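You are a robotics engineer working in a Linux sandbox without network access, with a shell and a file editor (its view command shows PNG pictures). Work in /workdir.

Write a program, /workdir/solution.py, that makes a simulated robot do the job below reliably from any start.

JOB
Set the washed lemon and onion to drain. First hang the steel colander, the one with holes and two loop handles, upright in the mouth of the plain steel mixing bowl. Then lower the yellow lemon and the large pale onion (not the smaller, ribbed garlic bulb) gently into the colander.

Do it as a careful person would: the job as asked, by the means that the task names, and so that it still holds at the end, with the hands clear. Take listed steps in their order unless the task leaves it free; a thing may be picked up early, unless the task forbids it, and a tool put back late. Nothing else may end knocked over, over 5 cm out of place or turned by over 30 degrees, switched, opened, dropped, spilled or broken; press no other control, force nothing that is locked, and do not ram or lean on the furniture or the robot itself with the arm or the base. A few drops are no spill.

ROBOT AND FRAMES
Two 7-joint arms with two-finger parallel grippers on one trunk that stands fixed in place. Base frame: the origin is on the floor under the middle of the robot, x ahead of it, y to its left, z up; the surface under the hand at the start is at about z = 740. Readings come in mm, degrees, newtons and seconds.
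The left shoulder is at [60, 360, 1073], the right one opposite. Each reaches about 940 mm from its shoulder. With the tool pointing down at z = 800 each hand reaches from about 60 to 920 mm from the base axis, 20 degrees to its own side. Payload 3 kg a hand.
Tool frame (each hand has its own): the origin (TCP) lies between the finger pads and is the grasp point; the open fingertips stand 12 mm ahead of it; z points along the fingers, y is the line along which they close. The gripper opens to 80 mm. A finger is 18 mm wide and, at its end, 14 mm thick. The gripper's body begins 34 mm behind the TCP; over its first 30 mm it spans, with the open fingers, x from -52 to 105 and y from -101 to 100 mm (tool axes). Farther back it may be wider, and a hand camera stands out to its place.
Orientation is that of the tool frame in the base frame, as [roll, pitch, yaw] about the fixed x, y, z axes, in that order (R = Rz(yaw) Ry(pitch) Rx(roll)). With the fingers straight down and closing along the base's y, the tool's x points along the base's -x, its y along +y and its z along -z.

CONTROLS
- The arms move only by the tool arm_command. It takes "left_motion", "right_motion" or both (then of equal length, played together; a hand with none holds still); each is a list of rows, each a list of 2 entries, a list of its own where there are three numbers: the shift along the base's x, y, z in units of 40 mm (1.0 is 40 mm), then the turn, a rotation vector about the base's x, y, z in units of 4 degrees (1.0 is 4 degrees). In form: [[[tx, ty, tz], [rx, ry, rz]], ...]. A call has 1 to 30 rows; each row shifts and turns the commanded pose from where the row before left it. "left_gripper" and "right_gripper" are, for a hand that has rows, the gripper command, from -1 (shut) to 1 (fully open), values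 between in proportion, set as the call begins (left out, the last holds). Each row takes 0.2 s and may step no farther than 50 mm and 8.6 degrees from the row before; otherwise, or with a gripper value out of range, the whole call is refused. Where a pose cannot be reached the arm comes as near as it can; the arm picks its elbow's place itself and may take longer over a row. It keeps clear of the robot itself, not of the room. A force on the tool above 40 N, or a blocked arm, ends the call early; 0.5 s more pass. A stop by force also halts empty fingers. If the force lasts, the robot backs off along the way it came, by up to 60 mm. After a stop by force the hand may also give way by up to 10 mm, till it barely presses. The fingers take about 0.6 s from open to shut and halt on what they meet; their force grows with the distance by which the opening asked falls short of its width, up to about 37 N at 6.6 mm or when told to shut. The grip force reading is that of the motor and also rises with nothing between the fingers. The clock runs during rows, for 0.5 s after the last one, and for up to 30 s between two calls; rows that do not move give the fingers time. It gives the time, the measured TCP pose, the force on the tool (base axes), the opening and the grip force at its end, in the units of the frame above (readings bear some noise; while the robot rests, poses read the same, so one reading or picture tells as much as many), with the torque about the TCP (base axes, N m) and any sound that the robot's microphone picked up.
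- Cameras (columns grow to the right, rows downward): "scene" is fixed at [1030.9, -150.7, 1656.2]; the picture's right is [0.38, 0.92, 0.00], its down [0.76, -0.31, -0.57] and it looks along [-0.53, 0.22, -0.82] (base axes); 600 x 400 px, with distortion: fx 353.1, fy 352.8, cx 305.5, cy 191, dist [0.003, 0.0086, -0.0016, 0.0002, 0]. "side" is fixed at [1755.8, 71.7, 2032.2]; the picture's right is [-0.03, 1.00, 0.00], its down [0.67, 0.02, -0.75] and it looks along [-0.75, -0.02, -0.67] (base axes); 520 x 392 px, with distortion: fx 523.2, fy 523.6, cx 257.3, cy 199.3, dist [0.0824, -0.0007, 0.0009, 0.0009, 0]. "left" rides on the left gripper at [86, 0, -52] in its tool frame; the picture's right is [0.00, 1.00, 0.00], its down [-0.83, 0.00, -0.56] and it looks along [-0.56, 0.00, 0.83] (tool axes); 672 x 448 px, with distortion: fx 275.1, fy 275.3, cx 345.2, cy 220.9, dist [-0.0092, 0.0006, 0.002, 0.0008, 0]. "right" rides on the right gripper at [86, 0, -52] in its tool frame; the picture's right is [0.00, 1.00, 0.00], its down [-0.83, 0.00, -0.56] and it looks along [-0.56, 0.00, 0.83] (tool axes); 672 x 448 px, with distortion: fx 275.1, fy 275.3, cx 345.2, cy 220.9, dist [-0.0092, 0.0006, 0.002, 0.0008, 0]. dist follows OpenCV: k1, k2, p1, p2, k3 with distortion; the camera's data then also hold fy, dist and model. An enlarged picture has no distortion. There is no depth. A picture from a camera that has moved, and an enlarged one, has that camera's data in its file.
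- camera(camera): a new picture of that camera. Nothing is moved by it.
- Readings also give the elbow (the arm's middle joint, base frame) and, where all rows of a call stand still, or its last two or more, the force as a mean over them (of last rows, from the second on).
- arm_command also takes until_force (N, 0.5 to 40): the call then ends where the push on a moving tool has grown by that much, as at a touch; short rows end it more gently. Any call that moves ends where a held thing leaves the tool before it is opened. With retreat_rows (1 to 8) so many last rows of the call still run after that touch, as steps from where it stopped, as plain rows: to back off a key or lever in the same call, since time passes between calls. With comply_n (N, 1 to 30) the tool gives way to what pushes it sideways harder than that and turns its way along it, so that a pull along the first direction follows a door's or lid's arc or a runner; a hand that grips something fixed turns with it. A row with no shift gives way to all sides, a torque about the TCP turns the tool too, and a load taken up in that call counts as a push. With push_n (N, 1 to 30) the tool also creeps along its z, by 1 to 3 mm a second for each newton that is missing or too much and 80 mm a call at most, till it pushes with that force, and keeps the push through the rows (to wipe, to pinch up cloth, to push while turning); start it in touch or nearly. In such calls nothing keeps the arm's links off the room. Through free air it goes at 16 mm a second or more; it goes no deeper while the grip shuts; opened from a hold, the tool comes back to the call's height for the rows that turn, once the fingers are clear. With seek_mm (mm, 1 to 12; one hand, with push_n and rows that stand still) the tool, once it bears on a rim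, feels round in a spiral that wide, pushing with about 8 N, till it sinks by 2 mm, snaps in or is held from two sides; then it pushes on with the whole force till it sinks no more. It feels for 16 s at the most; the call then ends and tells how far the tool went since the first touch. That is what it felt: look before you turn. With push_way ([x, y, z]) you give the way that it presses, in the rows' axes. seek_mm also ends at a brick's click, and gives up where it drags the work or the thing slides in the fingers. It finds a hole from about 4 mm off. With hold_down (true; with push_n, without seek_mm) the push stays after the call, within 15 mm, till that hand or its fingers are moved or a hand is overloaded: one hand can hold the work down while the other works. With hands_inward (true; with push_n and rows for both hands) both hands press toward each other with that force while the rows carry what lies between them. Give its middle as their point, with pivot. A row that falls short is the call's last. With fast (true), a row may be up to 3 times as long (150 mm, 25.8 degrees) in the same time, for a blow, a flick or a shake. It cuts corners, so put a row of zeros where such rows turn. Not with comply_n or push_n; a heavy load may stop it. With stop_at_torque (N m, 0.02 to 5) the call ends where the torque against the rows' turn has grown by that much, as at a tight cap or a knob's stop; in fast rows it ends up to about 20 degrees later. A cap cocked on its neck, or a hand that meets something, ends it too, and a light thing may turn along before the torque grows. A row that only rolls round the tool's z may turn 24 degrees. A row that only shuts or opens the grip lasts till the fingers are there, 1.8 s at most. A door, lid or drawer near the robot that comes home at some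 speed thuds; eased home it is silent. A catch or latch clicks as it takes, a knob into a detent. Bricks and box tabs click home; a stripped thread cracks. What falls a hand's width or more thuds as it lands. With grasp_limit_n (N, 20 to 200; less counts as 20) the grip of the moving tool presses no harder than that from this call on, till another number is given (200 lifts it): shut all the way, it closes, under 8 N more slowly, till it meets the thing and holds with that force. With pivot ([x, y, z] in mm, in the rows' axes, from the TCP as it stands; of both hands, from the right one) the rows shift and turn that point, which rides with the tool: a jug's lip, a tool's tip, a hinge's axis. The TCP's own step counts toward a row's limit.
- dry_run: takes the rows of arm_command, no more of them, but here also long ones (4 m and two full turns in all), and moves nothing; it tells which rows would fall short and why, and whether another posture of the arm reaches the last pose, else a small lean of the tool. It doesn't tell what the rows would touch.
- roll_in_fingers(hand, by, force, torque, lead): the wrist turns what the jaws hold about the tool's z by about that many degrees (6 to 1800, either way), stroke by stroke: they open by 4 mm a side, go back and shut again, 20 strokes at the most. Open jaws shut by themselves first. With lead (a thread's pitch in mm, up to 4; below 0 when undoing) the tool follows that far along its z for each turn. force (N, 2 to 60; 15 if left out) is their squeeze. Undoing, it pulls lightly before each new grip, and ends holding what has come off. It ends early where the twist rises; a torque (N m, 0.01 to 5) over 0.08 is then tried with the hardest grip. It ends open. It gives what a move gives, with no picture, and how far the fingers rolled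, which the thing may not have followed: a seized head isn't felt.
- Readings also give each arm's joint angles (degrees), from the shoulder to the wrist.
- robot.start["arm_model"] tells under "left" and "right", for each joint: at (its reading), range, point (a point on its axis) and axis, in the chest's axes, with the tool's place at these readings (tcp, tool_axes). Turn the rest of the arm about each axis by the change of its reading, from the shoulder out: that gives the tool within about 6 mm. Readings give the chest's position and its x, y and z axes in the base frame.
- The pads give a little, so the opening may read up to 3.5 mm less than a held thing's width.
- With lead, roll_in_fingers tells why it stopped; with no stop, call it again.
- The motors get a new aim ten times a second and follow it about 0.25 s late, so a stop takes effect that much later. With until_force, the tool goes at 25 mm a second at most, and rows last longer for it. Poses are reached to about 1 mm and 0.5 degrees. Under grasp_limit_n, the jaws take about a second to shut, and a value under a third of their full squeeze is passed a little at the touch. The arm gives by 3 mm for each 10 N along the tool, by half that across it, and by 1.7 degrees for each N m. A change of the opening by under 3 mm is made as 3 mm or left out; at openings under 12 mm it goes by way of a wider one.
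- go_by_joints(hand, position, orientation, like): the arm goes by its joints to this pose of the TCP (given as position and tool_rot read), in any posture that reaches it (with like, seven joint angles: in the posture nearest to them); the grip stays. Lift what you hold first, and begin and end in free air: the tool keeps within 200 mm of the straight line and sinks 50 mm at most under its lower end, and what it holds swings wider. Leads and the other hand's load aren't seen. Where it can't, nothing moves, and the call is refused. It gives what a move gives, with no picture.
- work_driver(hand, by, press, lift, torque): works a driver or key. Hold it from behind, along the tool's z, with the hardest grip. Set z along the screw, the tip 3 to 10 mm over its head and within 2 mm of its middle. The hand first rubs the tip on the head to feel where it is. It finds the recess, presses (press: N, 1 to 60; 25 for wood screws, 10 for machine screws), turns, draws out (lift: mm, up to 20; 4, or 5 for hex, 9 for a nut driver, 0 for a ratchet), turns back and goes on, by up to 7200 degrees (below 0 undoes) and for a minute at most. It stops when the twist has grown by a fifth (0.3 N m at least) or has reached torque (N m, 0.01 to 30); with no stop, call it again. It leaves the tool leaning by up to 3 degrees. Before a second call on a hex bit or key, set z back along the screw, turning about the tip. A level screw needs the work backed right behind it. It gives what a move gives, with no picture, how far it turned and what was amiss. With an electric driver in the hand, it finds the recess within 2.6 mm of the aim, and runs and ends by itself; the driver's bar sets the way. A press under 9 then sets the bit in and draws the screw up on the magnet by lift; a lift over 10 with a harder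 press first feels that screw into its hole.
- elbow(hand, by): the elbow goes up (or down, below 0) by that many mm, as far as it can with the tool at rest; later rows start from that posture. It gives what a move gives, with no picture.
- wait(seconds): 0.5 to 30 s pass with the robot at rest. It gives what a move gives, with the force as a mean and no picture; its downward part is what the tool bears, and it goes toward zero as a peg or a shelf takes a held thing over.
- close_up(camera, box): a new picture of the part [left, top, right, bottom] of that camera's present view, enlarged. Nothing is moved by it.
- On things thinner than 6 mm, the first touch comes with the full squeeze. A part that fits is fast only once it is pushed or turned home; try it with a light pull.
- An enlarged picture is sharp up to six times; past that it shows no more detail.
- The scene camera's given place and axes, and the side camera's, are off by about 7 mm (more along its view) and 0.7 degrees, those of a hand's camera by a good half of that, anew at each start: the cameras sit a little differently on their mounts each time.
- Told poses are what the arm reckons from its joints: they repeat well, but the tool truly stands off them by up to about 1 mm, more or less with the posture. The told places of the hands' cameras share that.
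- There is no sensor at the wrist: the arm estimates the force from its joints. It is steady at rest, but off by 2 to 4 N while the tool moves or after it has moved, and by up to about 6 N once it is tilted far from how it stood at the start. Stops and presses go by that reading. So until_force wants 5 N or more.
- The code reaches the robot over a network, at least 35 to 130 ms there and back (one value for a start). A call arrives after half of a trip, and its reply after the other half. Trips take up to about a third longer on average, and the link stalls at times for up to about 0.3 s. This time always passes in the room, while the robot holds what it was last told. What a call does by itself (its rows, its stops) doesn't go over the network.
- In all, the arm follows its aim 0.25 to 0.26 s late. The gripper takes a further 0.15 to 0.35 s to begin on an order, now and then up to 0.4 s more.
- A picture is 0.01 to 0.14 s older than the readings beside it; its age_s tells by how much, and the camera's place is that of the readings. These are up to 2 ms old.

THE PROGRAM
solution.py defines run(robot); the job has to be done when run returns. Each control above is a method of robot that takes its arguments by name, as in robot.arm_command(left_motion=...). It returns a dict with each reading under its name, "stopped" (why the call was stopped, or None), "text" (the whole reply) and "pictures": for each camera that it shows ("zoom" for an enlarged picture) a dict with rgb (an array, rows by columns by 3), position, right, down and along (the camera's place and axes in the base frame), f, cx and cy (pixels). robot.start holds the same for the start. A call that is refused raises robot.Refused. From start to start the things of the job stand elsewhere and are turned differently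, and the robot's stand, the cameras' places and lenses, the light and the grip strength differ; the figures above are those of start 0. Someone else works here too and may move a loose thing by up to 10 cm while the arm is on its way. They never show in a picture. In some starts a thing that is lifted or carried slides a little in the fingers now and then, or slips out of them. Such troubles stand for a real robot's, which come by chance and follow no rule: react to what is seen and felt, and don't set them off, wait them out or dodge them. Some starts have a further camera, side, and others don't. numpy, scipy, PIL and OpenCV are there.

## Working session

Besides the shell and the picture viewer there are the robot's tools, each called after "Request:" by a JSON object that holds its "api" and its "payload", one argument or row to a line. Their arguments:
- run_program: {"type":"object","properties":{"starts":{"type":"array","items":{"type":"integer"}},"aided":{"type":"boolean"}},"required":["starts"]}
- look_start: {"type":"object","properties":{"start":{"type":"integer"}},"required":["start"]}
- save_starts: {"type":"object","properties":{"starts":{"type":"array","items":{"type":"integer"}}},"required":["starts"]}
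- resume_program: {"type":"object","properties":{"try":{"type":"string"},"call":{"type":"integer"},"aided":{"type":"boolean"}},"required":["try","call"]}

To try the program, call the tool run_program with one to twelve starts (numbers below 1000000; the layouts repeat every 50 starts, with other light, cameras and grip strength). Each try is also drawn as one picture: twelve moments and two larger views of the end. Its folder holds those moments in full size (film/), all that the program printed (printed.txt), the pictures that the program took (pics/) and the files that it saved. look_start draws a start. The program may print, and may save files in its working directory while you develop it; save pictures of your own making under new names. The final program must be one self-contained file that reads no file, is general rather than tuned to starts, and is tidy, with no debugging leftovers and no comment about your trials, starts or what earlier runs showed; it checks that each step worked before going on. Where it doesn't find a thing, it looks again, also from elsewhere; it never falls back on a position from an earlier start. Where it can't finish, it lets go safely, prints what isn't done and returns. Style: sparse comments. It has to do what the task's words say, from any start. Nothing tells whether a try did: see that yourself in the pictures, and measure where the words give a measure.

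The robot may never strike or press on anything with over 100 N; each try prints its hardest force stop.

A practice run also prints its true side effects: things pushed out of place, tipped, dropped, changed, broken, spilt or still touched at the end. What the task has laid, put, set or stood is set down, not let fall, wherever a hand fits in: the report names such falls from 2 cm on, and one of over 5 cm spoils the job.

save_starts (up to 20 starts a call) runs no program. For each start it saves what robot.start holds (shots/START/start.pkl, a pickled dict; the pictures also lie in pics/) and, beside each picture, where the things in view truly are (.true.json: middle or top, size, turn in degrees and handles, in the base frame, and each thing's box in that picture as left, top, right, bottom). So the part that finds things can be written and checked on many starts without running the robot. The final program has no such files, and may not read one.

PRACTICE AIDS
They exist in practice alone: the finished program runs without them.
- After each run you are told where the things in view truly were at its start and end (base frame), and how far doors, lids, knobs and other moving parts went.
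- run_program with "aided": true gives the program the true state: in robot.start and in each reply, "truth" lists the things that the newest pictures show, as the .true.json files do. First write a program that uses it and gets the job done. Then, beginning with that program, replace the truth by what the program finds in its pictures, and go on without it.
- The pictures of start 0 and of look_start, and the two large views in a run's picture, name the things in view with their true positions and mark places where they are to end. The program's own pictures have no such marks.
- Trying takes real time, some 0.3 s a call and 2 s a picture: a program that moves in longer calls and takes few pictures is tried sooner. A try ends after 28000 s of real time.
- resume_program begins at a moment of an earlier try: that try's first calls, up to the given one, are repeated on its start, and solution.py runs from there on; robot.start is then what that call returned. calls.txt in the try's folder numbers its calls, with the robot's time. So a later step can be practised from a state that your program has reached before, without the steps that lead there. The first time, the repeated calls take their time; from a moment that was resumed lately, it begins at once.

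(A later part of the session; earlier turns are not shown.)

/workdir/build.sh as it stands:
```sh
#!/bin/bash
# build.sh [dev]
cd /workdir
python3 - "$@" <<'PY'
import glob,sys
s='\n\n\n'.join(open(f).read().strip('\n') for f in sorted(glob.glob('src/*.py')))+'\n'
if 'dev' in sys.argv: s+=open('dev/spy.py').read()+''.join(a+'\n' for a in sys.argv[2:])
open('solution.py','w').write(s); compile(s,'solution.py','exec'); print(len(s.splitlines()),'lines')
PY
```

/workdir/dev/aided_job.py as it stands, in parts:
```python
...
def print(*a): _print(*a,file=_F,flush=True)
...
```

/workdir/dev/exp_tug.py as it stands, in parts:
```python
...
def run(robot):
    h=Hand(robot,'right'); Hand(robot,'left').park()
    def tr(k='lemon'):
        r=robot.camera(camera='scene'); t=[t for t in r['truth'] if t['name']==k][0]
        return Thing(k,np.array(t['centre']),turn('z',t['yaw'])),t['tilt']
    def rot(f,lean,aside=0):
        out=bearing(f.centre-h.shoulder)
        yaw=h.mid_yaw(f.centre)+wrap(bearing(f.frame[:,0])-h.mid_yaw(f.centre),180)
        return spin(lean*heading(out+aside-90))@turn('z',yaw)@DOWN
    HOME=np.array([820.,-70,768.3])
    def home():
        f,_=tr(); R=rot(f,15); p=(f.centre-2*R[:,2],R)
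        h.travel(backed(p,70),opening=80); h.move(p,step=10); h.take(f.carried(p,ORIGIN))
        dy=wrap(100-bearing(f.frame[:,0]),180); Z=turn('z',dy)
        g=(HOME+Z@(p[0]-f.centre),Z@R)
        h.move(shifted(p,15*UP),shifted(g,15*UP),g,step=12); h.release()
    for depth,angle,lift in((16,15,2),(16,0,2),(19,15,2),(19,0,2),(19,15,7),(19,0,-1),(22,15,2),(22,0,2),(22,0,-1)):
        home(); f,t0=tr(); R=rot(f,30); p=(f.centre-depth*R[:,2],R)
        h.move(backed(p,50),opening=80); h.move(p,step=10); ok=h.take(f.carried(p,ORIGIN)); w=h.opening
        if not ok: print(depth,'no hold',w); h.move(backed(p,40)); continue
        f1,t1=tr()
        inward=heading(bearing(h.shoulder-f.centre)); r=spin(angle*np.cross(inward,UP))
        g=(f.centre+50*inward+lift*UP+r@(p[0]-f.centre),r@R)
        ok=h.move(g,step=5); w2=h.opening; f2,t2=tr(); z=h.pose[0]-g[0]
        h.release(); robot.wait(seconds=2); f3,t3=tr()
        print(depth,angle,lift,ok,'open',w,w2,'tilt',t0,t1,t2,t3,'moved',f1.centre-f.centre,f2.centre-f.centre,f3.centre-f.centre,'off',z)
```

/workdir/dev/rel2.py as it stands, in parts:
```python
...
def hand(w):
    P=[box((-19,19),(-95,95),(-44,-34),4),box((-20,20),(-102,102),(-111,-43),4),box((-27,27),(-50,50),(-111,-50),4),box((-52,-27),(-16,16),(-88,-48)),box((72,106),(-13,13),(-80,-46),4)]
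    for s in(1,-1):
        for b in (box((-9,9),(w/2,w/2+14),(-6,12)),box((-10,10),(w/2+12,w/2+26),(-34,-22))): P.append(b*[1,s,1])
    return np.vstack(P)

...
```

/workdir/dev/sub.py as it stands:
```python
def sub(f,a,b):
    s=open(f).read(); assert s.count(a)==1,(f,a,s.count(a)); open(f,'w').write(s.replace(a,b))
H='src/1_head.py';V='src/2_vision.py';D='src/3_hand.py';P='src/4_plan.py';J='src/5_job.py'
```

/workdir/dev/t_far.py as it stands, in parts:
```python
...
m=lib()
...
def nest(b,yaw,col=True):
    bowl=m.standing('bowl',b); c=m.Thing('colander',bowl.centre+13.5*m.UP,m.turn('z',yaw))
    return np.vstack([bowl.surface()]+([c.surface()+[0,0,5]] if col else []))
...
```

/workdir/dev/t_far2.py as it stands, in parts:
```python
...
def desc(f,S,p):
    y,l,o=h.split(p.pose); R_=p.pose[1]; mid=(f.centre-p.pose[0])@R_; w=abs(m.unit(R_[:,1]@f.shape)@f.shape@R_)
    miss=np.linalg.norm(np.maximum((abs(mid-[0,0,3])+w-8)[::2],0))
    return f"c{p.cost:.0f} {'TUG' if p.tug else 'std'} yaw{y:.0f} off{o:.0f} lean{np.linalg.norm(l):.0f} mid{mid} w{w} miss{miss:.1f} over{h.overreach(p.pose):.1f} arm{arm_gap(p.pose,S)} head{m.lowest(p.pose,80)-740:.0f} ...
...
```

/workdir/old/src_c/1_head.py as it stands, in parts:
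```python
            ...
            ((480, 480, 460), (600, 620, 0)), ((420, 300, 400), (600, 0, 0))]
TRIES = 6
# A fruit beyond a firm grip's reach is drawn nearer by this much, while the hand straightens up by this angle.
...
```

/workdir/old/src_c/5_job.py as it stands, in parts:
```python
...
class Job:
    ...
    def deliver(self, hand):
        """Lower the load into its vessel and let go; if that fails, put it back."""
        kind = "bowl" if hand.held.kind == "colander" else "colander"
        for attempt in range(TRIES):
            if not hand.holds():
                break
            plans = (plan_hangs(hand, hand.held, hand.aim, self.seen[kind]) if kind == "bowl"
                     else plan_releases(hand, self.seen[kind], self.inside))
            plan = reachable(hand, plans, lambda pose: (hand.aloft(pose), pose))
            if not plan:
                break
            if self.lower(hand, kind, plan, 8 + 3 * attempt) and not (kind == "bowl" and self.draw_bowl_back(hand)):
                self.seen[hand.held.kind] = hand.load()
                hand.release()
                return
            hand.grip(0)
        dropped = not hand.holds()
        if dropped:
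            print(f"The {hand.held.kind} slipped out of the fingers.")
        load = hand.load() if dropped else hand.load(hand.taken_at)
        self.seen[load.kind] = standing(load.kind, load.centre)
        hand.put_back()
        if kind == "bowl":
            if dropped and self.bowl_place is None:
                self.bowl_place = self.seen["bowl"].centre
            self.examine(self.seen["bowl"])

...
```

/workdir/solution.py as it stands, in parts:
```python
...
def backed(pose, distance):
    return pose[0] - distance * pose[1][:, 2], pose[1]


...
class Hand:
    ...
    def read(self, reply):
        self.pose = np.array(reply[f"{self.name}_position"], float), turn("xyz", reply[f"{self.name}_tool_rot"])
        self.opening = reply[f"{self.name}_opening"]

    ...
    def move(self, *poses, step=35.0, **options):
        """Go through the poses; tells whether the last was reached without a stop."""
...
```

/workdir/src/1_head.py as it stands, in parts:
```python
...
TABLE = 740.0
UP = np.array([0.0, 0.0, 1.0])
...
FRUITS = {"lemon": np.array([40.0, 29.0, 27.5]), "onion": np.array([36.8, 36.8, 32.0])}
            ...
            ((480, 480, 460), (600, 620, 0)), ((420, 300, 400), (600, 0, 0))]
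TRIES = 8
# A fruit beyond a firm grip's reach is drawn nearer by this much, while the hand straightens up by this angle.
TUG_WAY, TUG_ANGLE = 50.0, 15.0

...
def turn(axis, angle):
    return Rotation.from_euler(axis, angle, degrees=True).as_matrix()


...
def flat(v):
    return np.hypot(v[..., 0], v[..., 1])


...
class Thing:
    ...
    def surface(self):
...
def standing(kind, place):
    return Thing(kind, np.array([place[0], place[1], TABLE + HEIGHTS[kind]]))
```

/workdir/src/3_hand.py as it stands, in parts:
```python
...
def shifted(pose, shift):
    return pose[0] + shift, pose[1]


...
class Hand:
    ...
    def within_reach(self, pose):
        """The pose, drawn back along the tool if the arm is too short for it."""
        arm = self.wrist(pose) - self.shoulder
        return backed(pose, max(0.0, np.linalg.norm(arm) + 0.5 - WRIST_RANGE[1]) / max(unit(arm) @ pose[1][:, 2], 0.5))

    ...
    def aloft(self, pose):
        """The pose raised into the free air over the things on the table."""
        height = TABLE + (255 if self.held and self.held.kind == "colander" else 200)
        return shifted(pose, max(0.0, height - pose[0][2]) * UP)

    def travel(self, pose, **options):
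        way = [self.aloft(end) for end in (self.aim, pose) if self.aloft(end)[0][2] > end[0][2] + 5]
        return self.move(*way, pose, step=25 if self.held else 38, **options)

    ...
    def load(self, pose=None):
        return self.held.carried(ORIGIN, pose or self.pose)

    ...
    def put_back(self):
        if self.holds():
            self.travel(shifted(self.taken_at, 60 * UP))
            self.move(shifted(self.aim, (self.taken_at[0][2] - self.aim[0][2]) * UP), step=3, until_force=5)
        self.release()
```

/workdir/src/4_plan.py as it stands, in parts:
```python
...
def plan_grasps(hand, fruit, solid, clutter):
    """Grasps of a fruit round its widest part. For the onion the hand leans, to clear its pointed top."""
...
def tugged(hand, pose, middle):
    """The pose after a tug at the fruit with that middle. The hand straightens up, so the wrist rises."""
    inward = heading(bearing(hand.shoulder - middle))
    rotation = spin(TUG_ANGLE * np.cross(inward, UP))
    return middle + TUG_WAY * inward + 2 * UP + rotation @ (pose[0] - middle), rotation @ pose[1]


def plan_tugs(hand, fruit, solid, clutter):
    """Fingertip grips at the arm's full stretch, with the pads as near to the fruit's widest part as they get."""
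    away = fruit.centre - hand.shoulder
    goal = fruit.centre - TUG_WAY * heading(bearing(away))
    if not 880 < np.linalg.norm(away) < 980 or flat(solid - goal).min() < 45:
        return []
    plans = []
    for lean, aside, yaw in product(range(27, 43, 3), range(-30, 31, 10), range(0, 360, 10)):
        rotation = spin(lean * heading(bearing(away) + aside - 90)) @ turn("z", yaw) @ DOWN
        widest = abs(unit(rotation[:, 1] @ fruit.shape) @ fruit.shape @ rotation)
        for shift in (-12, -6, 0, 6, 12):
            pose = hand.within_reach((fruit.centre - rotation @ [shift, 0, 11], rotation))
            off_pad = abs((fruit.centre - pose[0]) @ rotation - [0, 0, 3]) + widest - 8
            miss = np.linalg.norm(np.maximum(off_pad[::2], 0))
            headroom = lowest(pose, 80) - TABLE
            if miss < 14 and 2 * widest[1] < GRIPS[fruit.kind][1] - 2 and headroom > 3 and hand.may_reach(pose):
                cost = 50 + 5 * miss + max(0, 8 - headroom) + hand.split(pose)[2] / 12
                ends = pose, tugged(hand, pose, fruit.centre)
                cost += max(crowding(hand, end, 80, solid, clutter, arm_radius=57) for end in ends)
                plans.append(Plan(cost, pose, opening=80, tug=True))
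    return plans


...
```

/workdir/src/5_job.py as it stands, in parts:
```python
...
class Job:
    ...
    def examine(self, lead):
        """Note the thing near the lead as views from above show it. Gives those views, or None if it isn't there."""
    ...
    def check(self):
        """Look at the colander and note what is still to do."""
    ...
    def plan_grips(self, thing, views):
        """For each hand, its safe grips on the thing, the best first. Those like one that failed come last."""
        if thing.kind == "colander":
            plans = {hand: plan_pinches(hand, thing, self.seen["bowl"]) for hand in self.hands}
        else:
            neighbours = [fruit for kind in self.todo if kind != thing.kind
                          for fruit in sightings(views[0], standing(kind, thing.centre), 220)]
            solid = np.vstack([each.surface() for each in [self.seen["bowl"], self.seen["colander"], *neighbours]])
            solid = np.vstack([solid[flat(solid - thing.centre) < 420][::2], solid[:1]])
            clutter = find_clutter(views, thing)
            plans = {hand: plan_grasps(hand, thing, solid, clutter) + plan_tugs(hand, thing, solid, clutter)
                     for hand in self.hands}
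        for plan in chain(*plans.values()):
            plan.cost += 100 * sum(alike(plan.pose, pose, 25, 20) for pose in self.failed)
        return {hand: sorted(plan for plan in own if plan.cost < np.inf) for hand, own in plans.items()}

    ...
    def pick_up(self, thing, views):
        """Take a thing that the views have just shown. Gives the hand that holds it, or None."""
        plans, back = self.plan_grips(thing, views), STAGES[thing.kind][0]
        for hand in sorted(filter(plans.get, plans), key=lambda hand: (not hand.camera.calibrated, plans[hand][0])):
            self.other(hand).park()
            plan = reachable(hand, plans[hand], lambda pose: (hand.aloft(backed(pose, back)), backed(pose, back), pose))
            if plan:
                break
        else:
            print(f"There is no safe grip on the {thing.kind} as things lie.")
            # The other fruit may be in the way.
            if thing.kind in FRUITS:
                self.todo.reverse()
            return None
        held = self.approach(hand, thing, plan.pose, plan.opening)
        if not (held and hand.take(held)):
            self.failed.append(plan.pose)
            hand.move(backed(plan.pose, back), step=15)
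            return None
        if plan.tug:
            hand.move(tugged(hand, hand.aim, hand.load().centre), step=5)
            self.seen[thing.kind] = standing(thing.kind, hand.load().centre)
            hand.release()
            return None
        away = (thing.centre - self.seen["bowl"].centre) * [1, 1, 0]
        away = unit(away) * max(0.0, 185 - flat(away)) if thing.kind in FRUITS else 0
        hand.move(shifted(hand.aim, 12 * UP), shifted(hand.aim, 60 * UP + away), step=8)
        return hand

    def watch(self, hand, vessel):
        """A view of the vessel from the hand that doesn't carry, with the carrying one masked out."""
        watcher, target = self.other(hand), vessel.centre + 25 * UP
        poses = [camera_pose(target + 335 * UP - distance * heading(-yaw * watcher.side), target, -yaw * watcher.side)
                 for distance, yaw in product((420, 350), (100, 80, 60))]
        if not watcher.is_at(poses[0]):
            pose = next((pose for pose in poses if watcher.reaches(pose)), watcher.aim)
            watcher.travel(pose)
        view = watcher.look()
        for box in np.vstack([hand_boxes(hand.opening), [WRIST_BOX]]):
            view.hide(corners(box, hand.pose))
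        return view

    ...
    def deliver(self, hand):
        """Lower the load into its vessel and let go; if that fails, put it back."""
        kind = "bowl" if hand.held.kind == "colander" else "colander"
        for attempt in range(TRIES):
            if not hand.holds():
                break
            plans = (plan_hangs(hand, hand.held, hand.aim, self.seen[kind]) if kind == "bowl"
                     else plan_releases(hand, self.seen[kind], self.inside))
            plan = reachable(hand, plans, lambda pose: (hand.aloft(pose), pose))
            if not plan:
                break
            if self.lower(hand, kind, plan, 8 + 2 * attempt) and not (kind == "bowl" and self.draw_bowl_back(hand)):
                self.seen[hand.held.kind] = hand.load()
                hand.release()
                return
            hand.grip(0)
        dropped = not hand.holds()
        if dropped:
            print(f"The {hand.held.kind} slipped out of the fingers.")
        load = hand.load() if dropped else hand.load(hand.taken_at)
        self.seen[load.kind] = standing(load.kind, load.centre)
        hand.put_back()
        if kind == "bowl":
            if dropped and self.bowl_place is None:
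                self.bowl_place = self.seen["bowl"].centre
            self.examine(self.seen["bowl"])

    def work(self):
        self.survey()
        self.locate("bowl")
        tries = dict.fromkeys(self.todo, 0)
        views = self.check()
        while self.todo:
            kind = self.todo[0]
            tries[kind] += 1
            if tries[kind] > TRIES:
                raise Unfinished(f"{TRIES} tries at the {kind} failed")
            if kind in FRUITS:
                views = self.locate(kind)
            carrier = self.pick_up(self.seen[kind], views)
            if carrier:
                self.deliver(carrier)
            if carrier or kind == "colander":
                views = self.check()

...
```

View /workdir/view/a.png

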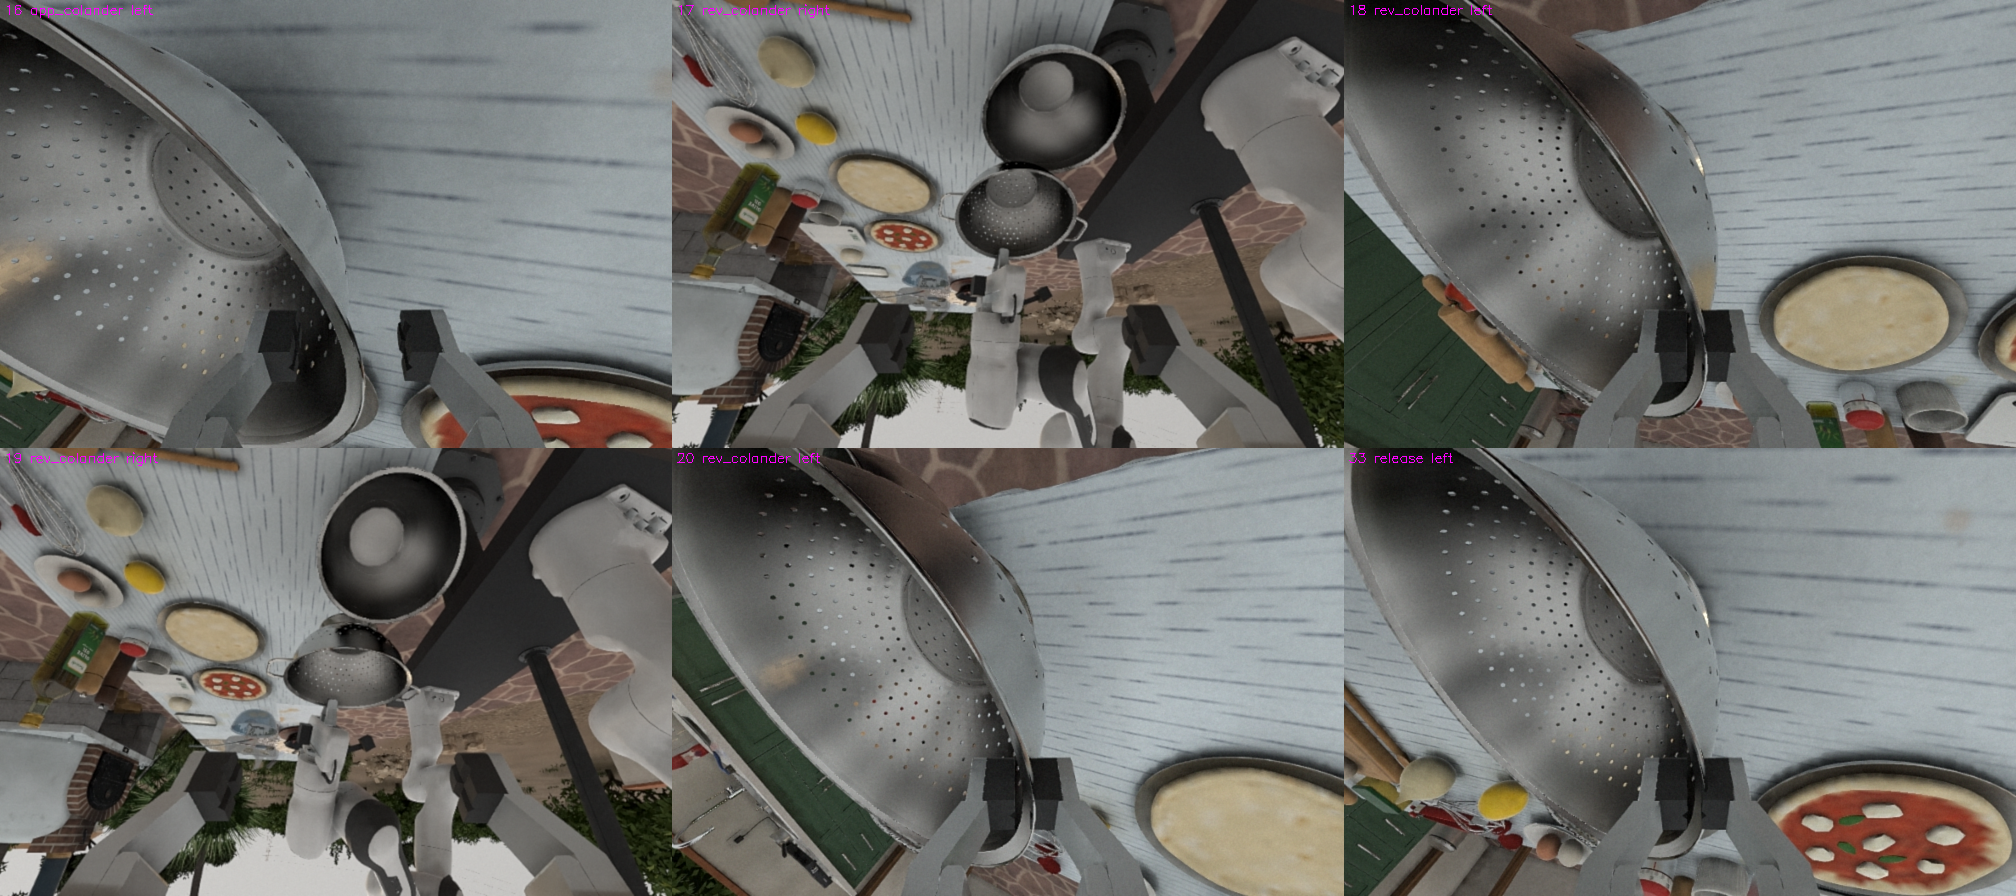

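```bash
cd /workdir && python3 - <<'E'
import sys; sys.path.insert(0,'dev')
from sub import *
sub(D,"""        height = TABLE + (255 if self.held and self.held.kind == "colander" else 200)""","""        height = TABLE + (282 if self.held and self.held.kind == "colander" else 200)""")
sub(D,'''"""The pose raised into the free air over the things on the table."""''','''"""The pose raised into the free air over the things on the table, with room for a colander to sag."""''')
sub(D,"self.travel(shifted(self.taken_at, 60 * UP))","self.travel(shifted(self.taken_at, 80 * UP))")
sub(P,"""        for shift in (-12, -6, 0, 6, 12):
            pose = hand.within_reach((fruit.centre - rotation @ [shift, 0, 11], rotation))
""","""        # With the fruit close to the farther finger, the wrist stays nearer to the shoulder.
        slack = max(0.0, 35.5 - widest[1]) * np.sign(away @ rotation[:, 1])
        for along, across in product((-12, -6, 0, 6, 12), {0.0, slack}):
            pose = hand.within_reach((fruit.centre - rotation @ [along, across, 11], rotation))
""")
sub(P,"cost = 50 + 5 * miss + max","cost = 50 + 5 * miss + abs(across) / 2 + max")
E
cat > dev/t_far3.py <<'E'
import sys; sys.path.insert(0,'dev')
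from t_far2 import *
for p,yaw in(((929,-151),-106),((931,-150),-101),((941,-138),-106)):
  for col in(True,False):
    f=m.standing('lemon',p); f.frame=m.turn('z',yaw)
    S=np.vstack([nest((590,-170),-40,col)-[0,0,2*col],m.standing('onion',(770,-254)).surface()]); S=S[m.flat(S-f.centre)<420][::2]; t=time.time()
    P=sorted(q for q in m.plan_tugs(h,f,S,np.zeros((0,3))) if q.cost<np.inf)
    print(p,col,len(P),round(time.time()-t,1))
    for q in P[:2]+[q for q in P if abs(((f.centre-q.pose[0])@q.pose[1])[1])<0.1][:1]: print('    ',desc(f,S,q))
E
python3 dev/t_far3.py
```

```text
(929, -151) True 132 1.8
     c95 TUG yaw70 off11 lean30 mid[-0.  -6.5 18.2] w[ 3.6 29.   0.2] miss7.4 over-0.5 arm[68.1 74.8] head9
     c101 TUG yaw70 off12 lean30 mid[-6.  -6.5 15. ] w[ 3.6 29.   0.2] miss4.4 over-0.5 arm[63.1 70.8] head4
     c104 TUG yaw70 off12 lean30 mid[-6.   0.  21.2] w[ 3.6 29.   0.2] miss10.5 over-0.5 arm[70.5 78.6] head11
(929, -151) False 245 1.3
     c74 TUG yaw80 off21 lean39 mid[ 6.  -6.7 13.2] w[ 0.8 28.8  0.7] miss2.9 over-0.5 arm[ 69.9 105.3] head5
     c78 TUG yaw70 off12 lean33 mid[-6.  -6.4 13.2] w[ 3.8 29.1  0.8] miss3.5 over-0.5 arm[73.1 90.8] head3
     c80 TUG yaw70 off12 lean36 mid[ 0.   0.  15.6] w[ 4.1 29.1  1. ] miss5.6 over-0.5 arm[70.6 92.4] head8
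(931, -150) True 97 1.5
     c108 TUG yaw80 off21 lean30 mid[-0.  -6.7 20.6] w[ 1.5 28.8  0.7] miss10.3 over-0.5 arm[69.9 76.5] head8
     c108 TUG yaw70 off12 lean30 mid[-6.  -6.1 18.4] w[ 5.5 29.4  0.6] miss8.8 over-0.5 arm[66.  73.9] head7
     c116 TUG yaw80 off21 lean33 mid[ 6.   0.  21.6] w[ 1.9 28.7  0.6] miss11.3 over-0.5 arm[66.2 74. ] head11
(931, -150) False 221 1.1
     c84 TUG yaw80 off21 lean39 mid[ 6.  -6.6 16.3] w[ 2.6 28.9  0.4] miss5.7 over-0.5 arm[ 72.7 107.7] head7
     c84 TUG yaw70 off11 lean33 mid[-0.  -6.1 14.5] w[ 5.7 29.4  0.8] miss4.3 over-0.5 arm[68.1 76. ] head3
     c89 TUG yaw80 off22 lean36 mid[-6.   0.  17.4] w[ 2.4 28.8  0.1] miss6.5 over-0.5 arm[70.8 92.3] head3
(941, -138) True 0 0.7
(941, -138) False 3 0.7
     c146 TUG yaw70 off11 lean36 mid[-6.  -6.4 22.5] w[ 4.3 29.1  0.6] miss12.3 over-0.5 arm[61.5 73.1] head5
     c148 TUG yaw80 off21 lean39 mid[ 0.  -6.8 23.8] w[ 1.  28.7  0.8] miss13.6 over-0.5 arm[62.4 90.9] head6
```

```bash
cd /workdir && python3 - <<'E'
s=open('dev/exp_tug.py').read()
s=s.replace("for depth,angle,lift in((16,15,2),(16,0,2),(19,15,2),(19,0,2),(19,15,7),(19,0,-1),(22,15,2),(22,0,2),(22,0,-1)):","for depth,angle,lift in((14,15,2),(17,15,2),(17,15,2),(20,15,2),(20,15,2),(20,15,7),(23,15,2),(23,15,7),(17,15,7),(14,15,7)):")
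s=s.replace("p=(f.centre-depth*R[:,2],R)\n        h.move(backed(p,50)","p=(f.centre-depth*R[:,2]-6.5*np.sign((f.centre-h.shoulder)@R[:,1])*R[:,1],R)\n        h.move(backed(p,50)")
s=s.replace("print(depth,'no hold',w)","print(depth,'no hold',w,t0,tr()[0].centre-f.centre)")
open('dev/exp_tug.py','w').write(s)
E
./build.sh && cat dev/exp_tug.py >> solution.py
```

```text
1165 lines
```

Request:
{"api": "run_program", "payload": {
  "starts": [19],
  "aided": true
}}

```text
start 19: the program ran to its end; ended at 337 s after 182 calls; force stops 0; side effects: none; picture: runs/038_start19/film.png
truly, at the start (base frame, mm): colander middle [420.0, 200.0, 796.0], turned 90.0 degrees; mixing bowl top [370.0, -195.0, 744.0], turned 158.0 degrees; lemon middle [781.0, -93.0, 768.0], turned -89.0 degrees; onion middle [707.0, -225.0, 779.0], turned 92.0 degrees; steel mixing bowl middle [370.0, -195.0, 795.0], turned 158.0 degrees; piece of mozzarella middle [623.0, 409.0, 754.0], turned 114.0 degrees; piece of mozzarella middle [670.0, 359.0, 754.0], turned 71.0 degrees; basil leaf middle [654.0, 391.0, 752.0], turned 140.0 degrees; plain pizza base middle [690.0, 120.0, 750.0], turned 80.0 degrees; pizza pan middle [690.0, 120.0, 747.0], turned 0.0 degrees; piece of mozzarella middle [684.0, 427.0, 754.0], turned 160.0 degrees; piece of mozzarella middle [644.0, 475.0, 754.0], turned 167.0 degrees; margherita pizza middle [690.0, 425.0, 750.0], turned 40.0 degrees; basil leaf middle [714.0, 405.0, 752.0], turned 50.0 degrees; pizza pan middle [690.0, 425.0, 747.0], turned 0.0 degrees; tomato middle [582.0, -424.0, 788.0]
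truly, at the end (base frame, mm): colander middle [420.0, 200.0, 796.0], turned 90.0 degrees; mixing bowl top [370.0, -195.0, 744.0], turned 158.0 degrees; lemon middle [762.0, -93.0, 768.0], turned -78.0 degrees; onion middle [707.0, -225.0, 779.0], turned 92.0 degrees; egg middle [927.0, -62.0, 766.0], turned -102.0 degrees; saucer middle [925.0, -45.0, 750.0], turned 0.0 degrees; egg middle [926.0, -14.0, 766.0], turned -102.0 degrees; plain pizza base middle [690.0, 120.0, 750.0], turned 80.0 degrees; pizza pan middle [690.0, 120.0, 747.0], turned 0.0 degrees; wooden spoon middle [690.0, -326.0, 747.0], turned 0.0 degrees; whisk middle [875.0, -280.0, 767.0], turned 90.0 degrees; tongs middle [945.0, -294.0, 755.0], turned 90.0 degrees; dial middle [900.0, 155.0, 788.0], turned to 0.0 degrees (shut 0.0, open 355.0); kitchen timer middle [900.0, 155.0, 757.0], turned -90.0 degrees; olive oil bottle middle [990.0, 100.0, 884.0], turned -80.0 degrees; mushroom middle [687.0, -434.0, 782.0], turned 37.0 degrees
truly, parts that move: dial turns from 0 (shut) to 355 (open) degrees: 0 at the start, 0 to 0 on the way, 0 at the end
14 15 2 True open 53.0 51.7 tilt 0 21 8 0 moved [-8. -6.  0.] [-52. -25.   3.] [-54. -21.   0.] off [-0.9 -1.2 -0.8]
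17 15 2 True open 51.9 51.9 tilt 0 20 7 0 moved [-8. -7.  1.] [-54. -24.   6.] [-53. -20.   0.] off [-1.1 -1.5 -1. ]
17 15 2 False open 48.8 11.4 tilt 0 3 51 54 moved [-2.  1.  0.] [-28.  -8.   1.] [-31.  -1.   0.] off [15.2  6.5 17.5]
20 15 2 True open 51.0 50.4 tilt 54 56 44 25 moved [-6. -1.  0.] [-54. -18.   0.] [-42. -21.   0.] off [-0.5  0.7 -0.5]
20 15 2 False open 47.7 16.3 tilt 25 28 59 54 moved [-4. -1.  0.] [-20.  -6.   1.] [-19.   1.   0.] off [21.9  9.7 12.8]
20 15 7 False open 49.7 17.6 tilt 54 58 72 25 moved [-3. -1.  0.] [-46. -20.   0.] [-23. -14.   0.] off [ 3.7 -0.2 10.3]
23 no hold 80.1 25 [1. 1. 0.]
23 15 7 False open 44.0 13.4 tilt 25 29 47 54 moved [-3.  0.  0.] [-11.  -3.   2.] [-17.   2.   0.] off [30.5 10.8  6.1]
17 15 7 True open 51.5 51.5 tilt 54 54 39 25 moved [-6. -1.  0.] [-53. -19.   7.] [-44. -24.   0.] off [ 0.5  0.1 -0.6]
14 15 7 True open 52.4 52.1 tilt 25 24 10 25 moved [-4. -1. -1.] [-52. -19.   6.] [-59. -23.   0.] off [ 0.7 -0.4 -1.7]
```

```bash
cd /workdir && python3 - <<'E'
import sys; sys.path.insert(0,'dev')
from sub import *
sub(H,"TRIES = 8","TRIES = 6")
sub(J,"8 + 2 * attempt","8 + 3 * attempt")
sub(H,"""# A fruit beyond a firm grip's reach is drawn nearer by this much, while the hand straightens up by this angle.
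TUG_WAY, TUG_ANGLE = 50.0, 15.0""","""# A fruit this far from the shoulders is drawn nearer by this much, while the hand straightens up by this angle.
FAR_OUT, TUG_WAY, TUG_ANGLE = 930.0, 50.0, 15.0""")
sub(J,"""            plans = {hand: plan_grasps(hand, thing, solid, clutter) + plan_tugs(hand, thing, solid, clutter)
                     for hand in self.hands}
""","""            plans = {hand: plan_tugs(hand, thing, solid, clutter) for hand in self.hands}
            if "colander" not in self.todo:
                plans = {hand: tugs + plan_grasps(hand, thing, solid, clutter) for hand, tugs in plans.items()}
""")
sub(J,"""            neighbours = [fruit for kind in self.todo if kind != thing.kind
""","""            neighbours = [fruit for kind in self.todo if kind in FRUITS and kind != thing.kind
""")
sub(J,"""                self.todo.reverse()
""","""                self.todo.sort(key=lambda kind: kind == thing.kind)
""")
sub(J,"""            hand.move(tugged(hand, hand.aim, hand.load().centre), step=5)
            self.seen[thing.kind] = standing(thing.kind, hand.load().centre)
""","""            if hand.move(tugged(hand, hand.aim, hand.load().centre), step=5):
                self.seen[thing.kind] = standing(thing.kind, hand.load().centre)
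""")
sub(J,"""    def watch(self, hand, vessel):""","""    def draw_near(self, kind):
        \"\"\"Tug at a fruit that lies far out, while the bowl is empty and leaves the forearm more room.\"\"\"
        for _ in range(3):
            far = all(np.linalg.norm(hand.shoulder - self.seen[kind].centre) > FAR_OUT for hand in self.hands)
            views = far and self.examine(self.seen[kind])
            if not views:
                return
            self.pick_up(self.seen[kind], views)

    def watch(self, hand, vessel):""")
sub(J,"""        views = self.check()
        while self.todo:""","""        views = self.check()
        for kind in FRUITS:
            if kind in self.seen and "colander" in self.todo:
                self.draw_near(kind)
        while self.todo:""")
E
./build.sh dev && awk 'length>120{print FILENAME": "FNR}' src/*.py
```

```text
1281 lines
```

Request:
{"api": "run_program", "payload": {
  "starts": [89,189,239,182,108,226],
  "aided": true
}}

```text
start 89: the program ran to its end; ended at 229 s after 125 calls; force stops 0; side effects: none; picture: runs/039_start89/film.png
truly, at the start (base frame, mm): colander middle [514.0, 176.0, 796.0], turned -99.0 degrees; mixing bowl top [590.0, -170.0, 744.0], turned 0.0 degrees; lemon middle [929.0, -151.0, 768.0], turned -106.0 degrees; onion middle [770.0, -254.0, 779.0], turned -140.0 degrees; steel mixing bowl middle [590.0, -170.0, 795.0], turned 0.0 degrees; tomato middle [732.0, -474.0, 788.0]; piece of mozzarella middle [773.0, 359.0, 754.0], turned 114.0 degrees; piece of mozzarella middle [820.0, 309.0, 754.0], turned 71.0 degrees; basil leaf middle [804.0, 341.0, 752.0], turned 140.0 degrees
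truly, at the end (base frame, mm): colander middle [590.0, -170.0, 808.0], turned -101.0 degrees; lemon middle [618.0, -190.0, 799.0], turned -96.0 degrees; onion middle [770.0, -254.0, 779.0], turned -140.0 degrees
truly, parts that move: dial turns from 0 (shut) to 355 (open) degrees: 0 at the start, 0 to 0 on the way, 0 at the end
The colander hangs in the bowl, with the lemon and the onion in it.

start 189: the program ran to its end; ended at 267 s after 147 calls; force stops 0; side effects: none; picture: runs/039_start189/film.png
truly, at the start (base frame, mm): colander middle [514.0, 176.0, 796.0], turned -99.0 degrees; mixing bowl top [590.0, -170.0, 744.0], turned 0.0 degrees; lemon middle [929.0, -151.0, 768.0], turned -106.0 degrees; onion middle [770.0, -254.0, 779.0], turned -140.0 degrees; steel mixing bowl middle [590.0, -170.0, 795.0], turned 0.0 degrees; piece of mozzarella middle [773.0, 359.0, 754.0], turned 114.0 degrees; basil leaf middle [804.0, 341.0, 752.0], turned 140.0 degrees; piece of mozzarella middle [820.0, 309.0, 754.0], turned 71.0 degrees; piece of mozzarella middle [794.0, 425.0, 754.0], turned 167.0 degrees
truly, at the end (base frame, mm): colander middle [590.0, -170.0, 808.0], turned -40.0 degrees; mixing bowl top [590.0, -170.0, 744.0], turned 0.0 degrees; lemon middle [563.0, -186.0, 798.0], turned -95.0 degrees; onion middle [619.0, -180.0, 813.0], turned -41.0 degrees
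truly, parts that move: dial turns from 0 (shut) to 355 (open) degrees: 0 at the start, 0 to 0 on the way, 0 at the end
The colander hangs in the bowl, with the lemon and the onion in it.

start 239: the program ran to its end; ended at 312 s after 165 calls; force stops 0; side effects: none; picture: runs/039_start239/film.png
truly, at the start (base frame, mm): colander middle [514.0, 176.0, 796.0], turned -99.0 degrees; mixing bowl top [590.0, -170.0, 744.0], turned 0.0 degrees; lemon middle [929.0, -151.0, 768.0], turned -106.0 degrees; onion middle [770.0, -254.0, 779.0], turned -140.0 degrees; steel mixing bowl middle [590.0, -170.0, 795.0], turned 0.0 degrees; tomato middle [732.0, -474.0, 788.0]
truly, at the end (base frame, mm): colander middle [590.0, -170.0, 808.0], turned -40.0 degrees; lemon middle [565.0, -190.0, 798.0], turned -92.0 degrees; onion middle [618.0, -165.0, 814.0], turned -11.0 degrees
truly, parts that move: dial turns from 0 (shut) to 355 (open) degrees: 0 at the start, 0 to 0 on the way, 0 at the end
The colander hangs in the bowl, with the lemon and the onion in it.

start 182: the program ran to its end; ended at 322 s after 177 calls; force stops 0; side effects: none; picture: runs/039_start182/film.png
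truly, at the start (base frame, mm): colander middle [520.0, 159.0, 796.0], turned 74.0 degrees; mixing bowl top [539.0, -259.0, 744.0], turned -167.0 degrees; lemon middle [820.0, -174.0, 768.0], turned 9.0 degrees; onion middle [927.0, -154.0, 779.0], turned 2.0 degrees; steel mixing bowl middle [539.0, -259.0, 795.0], turned -167.0 degrees; piece of mozzarella middle [773.0, 359.0, 754.0], turned 114.0 degrees
truly, at the end (base frame, mm): colander middle [538.0, -259.0, 808.0], turned 70.0 degrees; mixing bowl top [539.0, -259.0, 744.0], turned -167.0 degrees; lemon middle [509.0, -238.0, 798.0], turned 33.0 degrees; onion middle [563.0, -276.0, 814.0], turned 28.0 degrees; steel mixing bowl middle [539.0, -259.0, 795.0], turned -167.0 degrees
truly, parts that move: dial turns from 0 (shut) to 355 (open) degrees: 0 at the start, 0 to 0 on the way, 0 at the end
There is no safe grip on the onion as things lie.
There is no safe grip on the onion as things lie.
There is no safe grip on the onion as things lie.
The colander hangs in the bowl, with the lemon and the onion in it.

start 108: the program ran to its end; ended at 237 s after 127 calls; force stops 0; side effects: none; picture: runs/039_start108/film.png
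truly, at the start (base frame, mm): colander middle [570.0, 150.0, 796.0], turned 90.0 degrees; mixing bowl top [528.0, -342.0, 744.0], turned 80.0 degrees; lemon middle [930.0, -224.0, 768.0], turned -180.0 degrees; onion middle [759.0, -289.0, 779.0], turned -150.0 degrees; steel mixing bowl middle [528.0, -342.0, 795.0], turned 80.0 degrees; piece of mozzarella middle [773.0, 359.0, 754.0], turned 114.0 degrees; piece of mozzarella middle [820.0, 309.0, 754.0], turned 71.0 degrees; basil leaf middle [804.0, 341.0, 752.0], turned 140.0 degrees; tomato middle [732.0, -474.0, 788.0]; piece of mozzarella middle [834.0, 377.0, 754.0], turned 160.0 degrees; piece of mozzarella middle [794.0, 425.0, 754.0], turned 167.0 degrees; margherita pizza middle [840.0, 375.0, 750.0], turned 40.0 degrees; basil leaf middle [864.0, 355.0, 752.0], turned 50.0 degrees; pizza pan middle [840.0, 375.0, 747.0], turned 0.0 degrees; plain pizza base middle [840.0, 70.0, 750.0], turned 80.0 degrees; piece of mozzarella middle [888.0, 329.0, 754.0], turned 54.0 degrees
truly, at the end (base frame, mm): colander middle [528.0, -342.0, 808.0], turned 29.0 degrees; mixing bowl top [528.0, -342.0, 744.0], turned 80.0 degrees; lemon middle [536.0, -380.0, 800.0], turned -142.0 degrees; onion middle [537.0, -315.0, 811.0], turned 90.0 degrees; steel mixing bowl middle [528.0, -342.0, 795.0], turned 80.0 degrees
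The colander hangs in the bowl, with the lemon and the onion in it.

start 226: the program ran to its end; ended at 234 s after 129 calls; force stops 0; side effects: none; picture: runs/039_start226/film.png
truly, at the start (base frame, mm): colander middle [491.0, 65.0, 796.0], turned 180.0 degrees; mixing bowl top [459.0, -186.0, 744.0], turned -95.0 degrees; lemon middle [873.0, -142.0, 768.0], turned -68.0 degrees; onion middle [860.0, -287.0, 779.0], turned -7.0 degrees; steel mixing bowl middle [459.0, -186.0, 795.0], turned -95.0 degrees
truly, at the end (base frame, mm): colander middle [459.0, -186.0, 808.0], turned 170.0 degrees; mixing bowl top [459.0, -186.0, 744.0], turned -95.0 degrees; lemon middle [446.0, -216.0, 798.0], turned -52.0 degrees; onion middle [484.0, -165.0, 814.0], turned -47.0 degrees; steel mixing bowl middle [459.0, -186.0, 795.0], turned -95.0 degrees
truly, parts that move: dial turns from 0 (shut) to 355 (open) degrees: 0 at the start, 0 to 0 on the way, 0 at the end
The colander hangs in the bowl, with the lemon and the onion in it.
```

```bash
cd /workdir && cut -c1-190 runs/039_start89/dev.txt | grep -v "holes\|    fit" | sed -n 9,70p; grep -h "inside" runs/0*/dev.txt | awk '{print $3, $0}' | grep -o "inside [a-z]* .* s[01]\.[0-9]*" | sed 's/\[.*\] //' | sort | uniq -c | sort -k3,3 -k4,4 | head -60
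```

```text
  41.2   calib True [ 0.1 -0.3 -0.2] [-1.5  3.8 -1.2]
  41.2   -> colander [514.2 176.8 851.6] s1.00 tilt0.0 yaw80 | err [0.2 0.8 0.3] yaw-1 T0 0.5s
  41.2 check ['colander', 'lemon', 'onion'] col[514.0, 176.0, 796.0]t0 bow[590.0, -170.0, 795.0]t0 lem[929.0, -151.0, 768.0]t0 oni[770.0, -254.0, 779.0]t0
  41.2 examine lemon [ 929.7 -148.1  768.2] pic 10
  53.7   -> lemon [ 928.2 -153.8  768. ] s1.00 tilt0.1 yaw79 | err [-0.8 -2.8  0. ] yaw5 T0 0.4s
  53.7 plans 282 1.7s right c89 [ 917.4 -151.8  777.4] yaw80 lean[ 26.8 -28.3]
  53.7   TUG plan
  53.7 approach right lemon [ 917.4 -151.8  777.4] yaw80 lean[ 26.8 -28.3] pic 12
  68.2   -> [ 6.  -6.6 15.6]
  71.1 take True 53.0 call 42 force 15.8 [-0.1, 0.1, 1.6] [1.1, 87.0, 30.1, 35.5, -4.1, 29.6, -81.9]
  74.1 release right [ 871.6 -161.5  786.2] 53.1 [ 880.8 -162.6  770.8] call 43
  74.1   truth col[514.0, 176.0, 796.0]t0 bow[590.0, -170.0, 795.0]t0 lem[873.0, -165.0, 773.0]t1 oni[770.0, -254.0, 779.0]t0
  74.1   TUGGED 53.1 [1.0, 0.0, 1.2] [-3.0, 73.1, 25.9, 55.1, -4.4, 37.4, -72.8]
  77.8 plans 32 0.4s left c-827 [610.7 159.8 840.1] yaw-100 lean[ 2.1 11.8]
  77.8 plans 24 0.4s right c-828 [599.1 127.8 840.1] yaw60 lean[ 6.  10.4]
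  77.8 approach right colander [599.1 127.8 840.1] yaw60 lean[ 6.  10.4] pic 16
  87.2   -> None
  89.8 examine colander [514.2 176.8 851.6] pic 18
 103.2   -> colander [562.2 130.9 851.6] s1.00 tilt0.0 yaw80 | err [0.2 0.9 0.3] yaw1 T0 0.3s
 103.2 check ['colander', 'lemon', 'onion'] col[562.0, 130.0, 796.0]t0 bow[590.0, -170.0, 795.0]t0 lem[874.0, -165.0, 768.0]t0 oni[770.0, -254.0, 779.0]t0
 103.2 plans 31 0.4s left c-834 [465.7 147.9 840.1] yaw-100 lean[ -2.1 -11.8]
 103.2 plans 22 0.4s right c-835 [465.7 147.9 840.1] yaw80 lean[ -2.1 -11.8]
 106.4 approach right colander [465.7 147.9 840.1] yaw80 lean[ -2.1 -11.8] pic 20
 118.0   -> [ -0.  -98.2   9.1]
 120.4 take True 2.8 call 69 force 25.9 [1.2, -1.1, 4.0] [25.4, 37.5, 29.6, 107.2, -44.7, 41.4, 3.7]
 128.2 review right [ 491.7 -153.1 1023.4] 2.8 pic 23 load colander [ 588.5 -170.7 1030.8] s1.00 tilt2.4 yaw80 | err [ 1.5 -3.7  2.5] yaw-0 T3
 128.2 in_place True 0.1s
 128.2   -> True
 134.3 review right [ 491.8 -153.   898.5] 2.8 pic 24 load colander [ 588.6 -170.4  905.9] s1.00 tilt2.4 yaw80 | err [ 1.6 -3.4  2.6] yaw-0 T3
 139.0   -> True
 144.2 release right [ 493.5 -152.3  866.3] 2.8 [ 590.5 -168.9  874. ] call 80
 144.2   truth col[589.0, -165.0, 817.0]t2 bow[590.0, -170.0, 795.0]t0 lem[874.0, -165.0, 768.0]t0 oni[770.0, -254.0, 779.0]t0
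 148.1 examine colander [ 590.5 -168.9  874. ] pic 27
 160.5   -> colander [ 594.3 -170.9  863.9] s1.00 tilt4.5 yaw80 | err [ 4.3 -0.9  0.6] yaw1 T4 0.9s
 160.5 check ['lemon', 'onion'] col[590.0, -170.0, 808.0]t4 bow[590.0, -170.0, 795.0]t0 lem[874.0, -165.0, 768.0]t0 oni[770.0, -254.0, 779.0]t0
 160.5 examine lemon [ 880.8 -162.6  768.2] pic 29
 168.0   -> lemon [ 872.9 -167.2  768. ] s1.00 tilt0.1 yaw77 | err [-1.1 -2.2 -0. ] yaw4 T0 0.4s
 168.0 plans 66 3.3s right c13 [ 872.5 -167.6  770. ] yaw69 lean[ 11.2 -12.7]
 168.0 approach right lemon [ 872.5 -167.6  770. ] yaw69 lean[ 11.2 -12.7] pic 31
 183.4   -> [-0.  -0.   2.1]
 185.9 take True 54.5 call 104 force 16.6 [-0.4, 0.1, 2.2] [0.2, 77.9, 25.6, 45.6, -20.3, 45.3, -53.3]
 188.9 plans 10 0.2s right c813 [ 621.1 -180.9  809.3] yaw83 lean[ -9.6 -12.8]
 193.8 review right [ 620.5 -179.1  940.9] 54.5 pic 34 load lemon [ 621.  -179.4  938.8] s1.00 tilt23.4 yaw87 | err [-0.  -0.4 -0.2] yaw3 T24
 193.8 in_place True 0.1s
 193.8   -> True
 198.8 review right [ 621.1 -179.4  839.5] 54.5 pic 35 load lemon [ 621.6 -179.7  837.4] s1.00 tilt23.3 yaw87 | err [ 0.6 -0.7 -0.6] yaw3 T24
 203.3   -> True
 208.0 release right [ 621.1 -179.4  807. ] 54.5 [ 621.6 -179.7  804.9] call 114
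 208.0   truth col[590.0, -170.0, 808.0]t4 bow[590.0, -170.0, 795.0]t0 lem[621.0, -179.0, 806.0]t24 oni[770.0, -254.0, 779.0]t0
 211.8 examine colander [ 594.3 -170.9  863.9] pic 38
 224.6   -> colander [ 594.2 -171.   863.4] s1.00 tilt4.0 yaw80 | err [ 4.2 -1.   0.1] yaw1 T4 0.9s
 224.6 check [] col[590.0, -170.0, 808.0]t4 bow[590.0, -170.0, 795.0]t0 lem[618.0, -190.0, 799.0]t10 oni[770.0, -254.0, 779.0]t0
 224.6   inside lemon [ 617.6 -192.7  802.7] s1.00 tilt0.0 yaw82 | err [-0.4 -2.7  3.7] yaw-2 T10
 224.6   inside onion [ 638.8 -141.2  803.6] s0.47 tilt0.0 yaw-0 | err [-131.2  112.8   34.6] yaw-40 T0
 228.8 END 125 calls 40 pics col[590.0, -170.0, 808.0]t4 bow[590.0, -170.0, 795.0]t0 lem[618.0, -190.0, 799.0]t10 oni[770.0, -254.0, 779.0]t0
      1 inside lemon s0.88
      2 inside lemon s0.93
      1 inside lemon s0.94
      4 inside lemon s0.95
     13 inside lemon s0.96
     33 inside lemon s0.97
     18 inside lemon s0.98
     17 inside lemon s0.99
     76 inside lemon s1.00
      1 inside onion s0.47
      4 inside onion s0.93
      7 inside onion s0.94
      4 inside onion s0.95
     13 inside onion s0.96
     26 inside onion s0.97
     11 inside onion s0.98
      6 inside onion s0.99
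      9 inside onion s1.00
```

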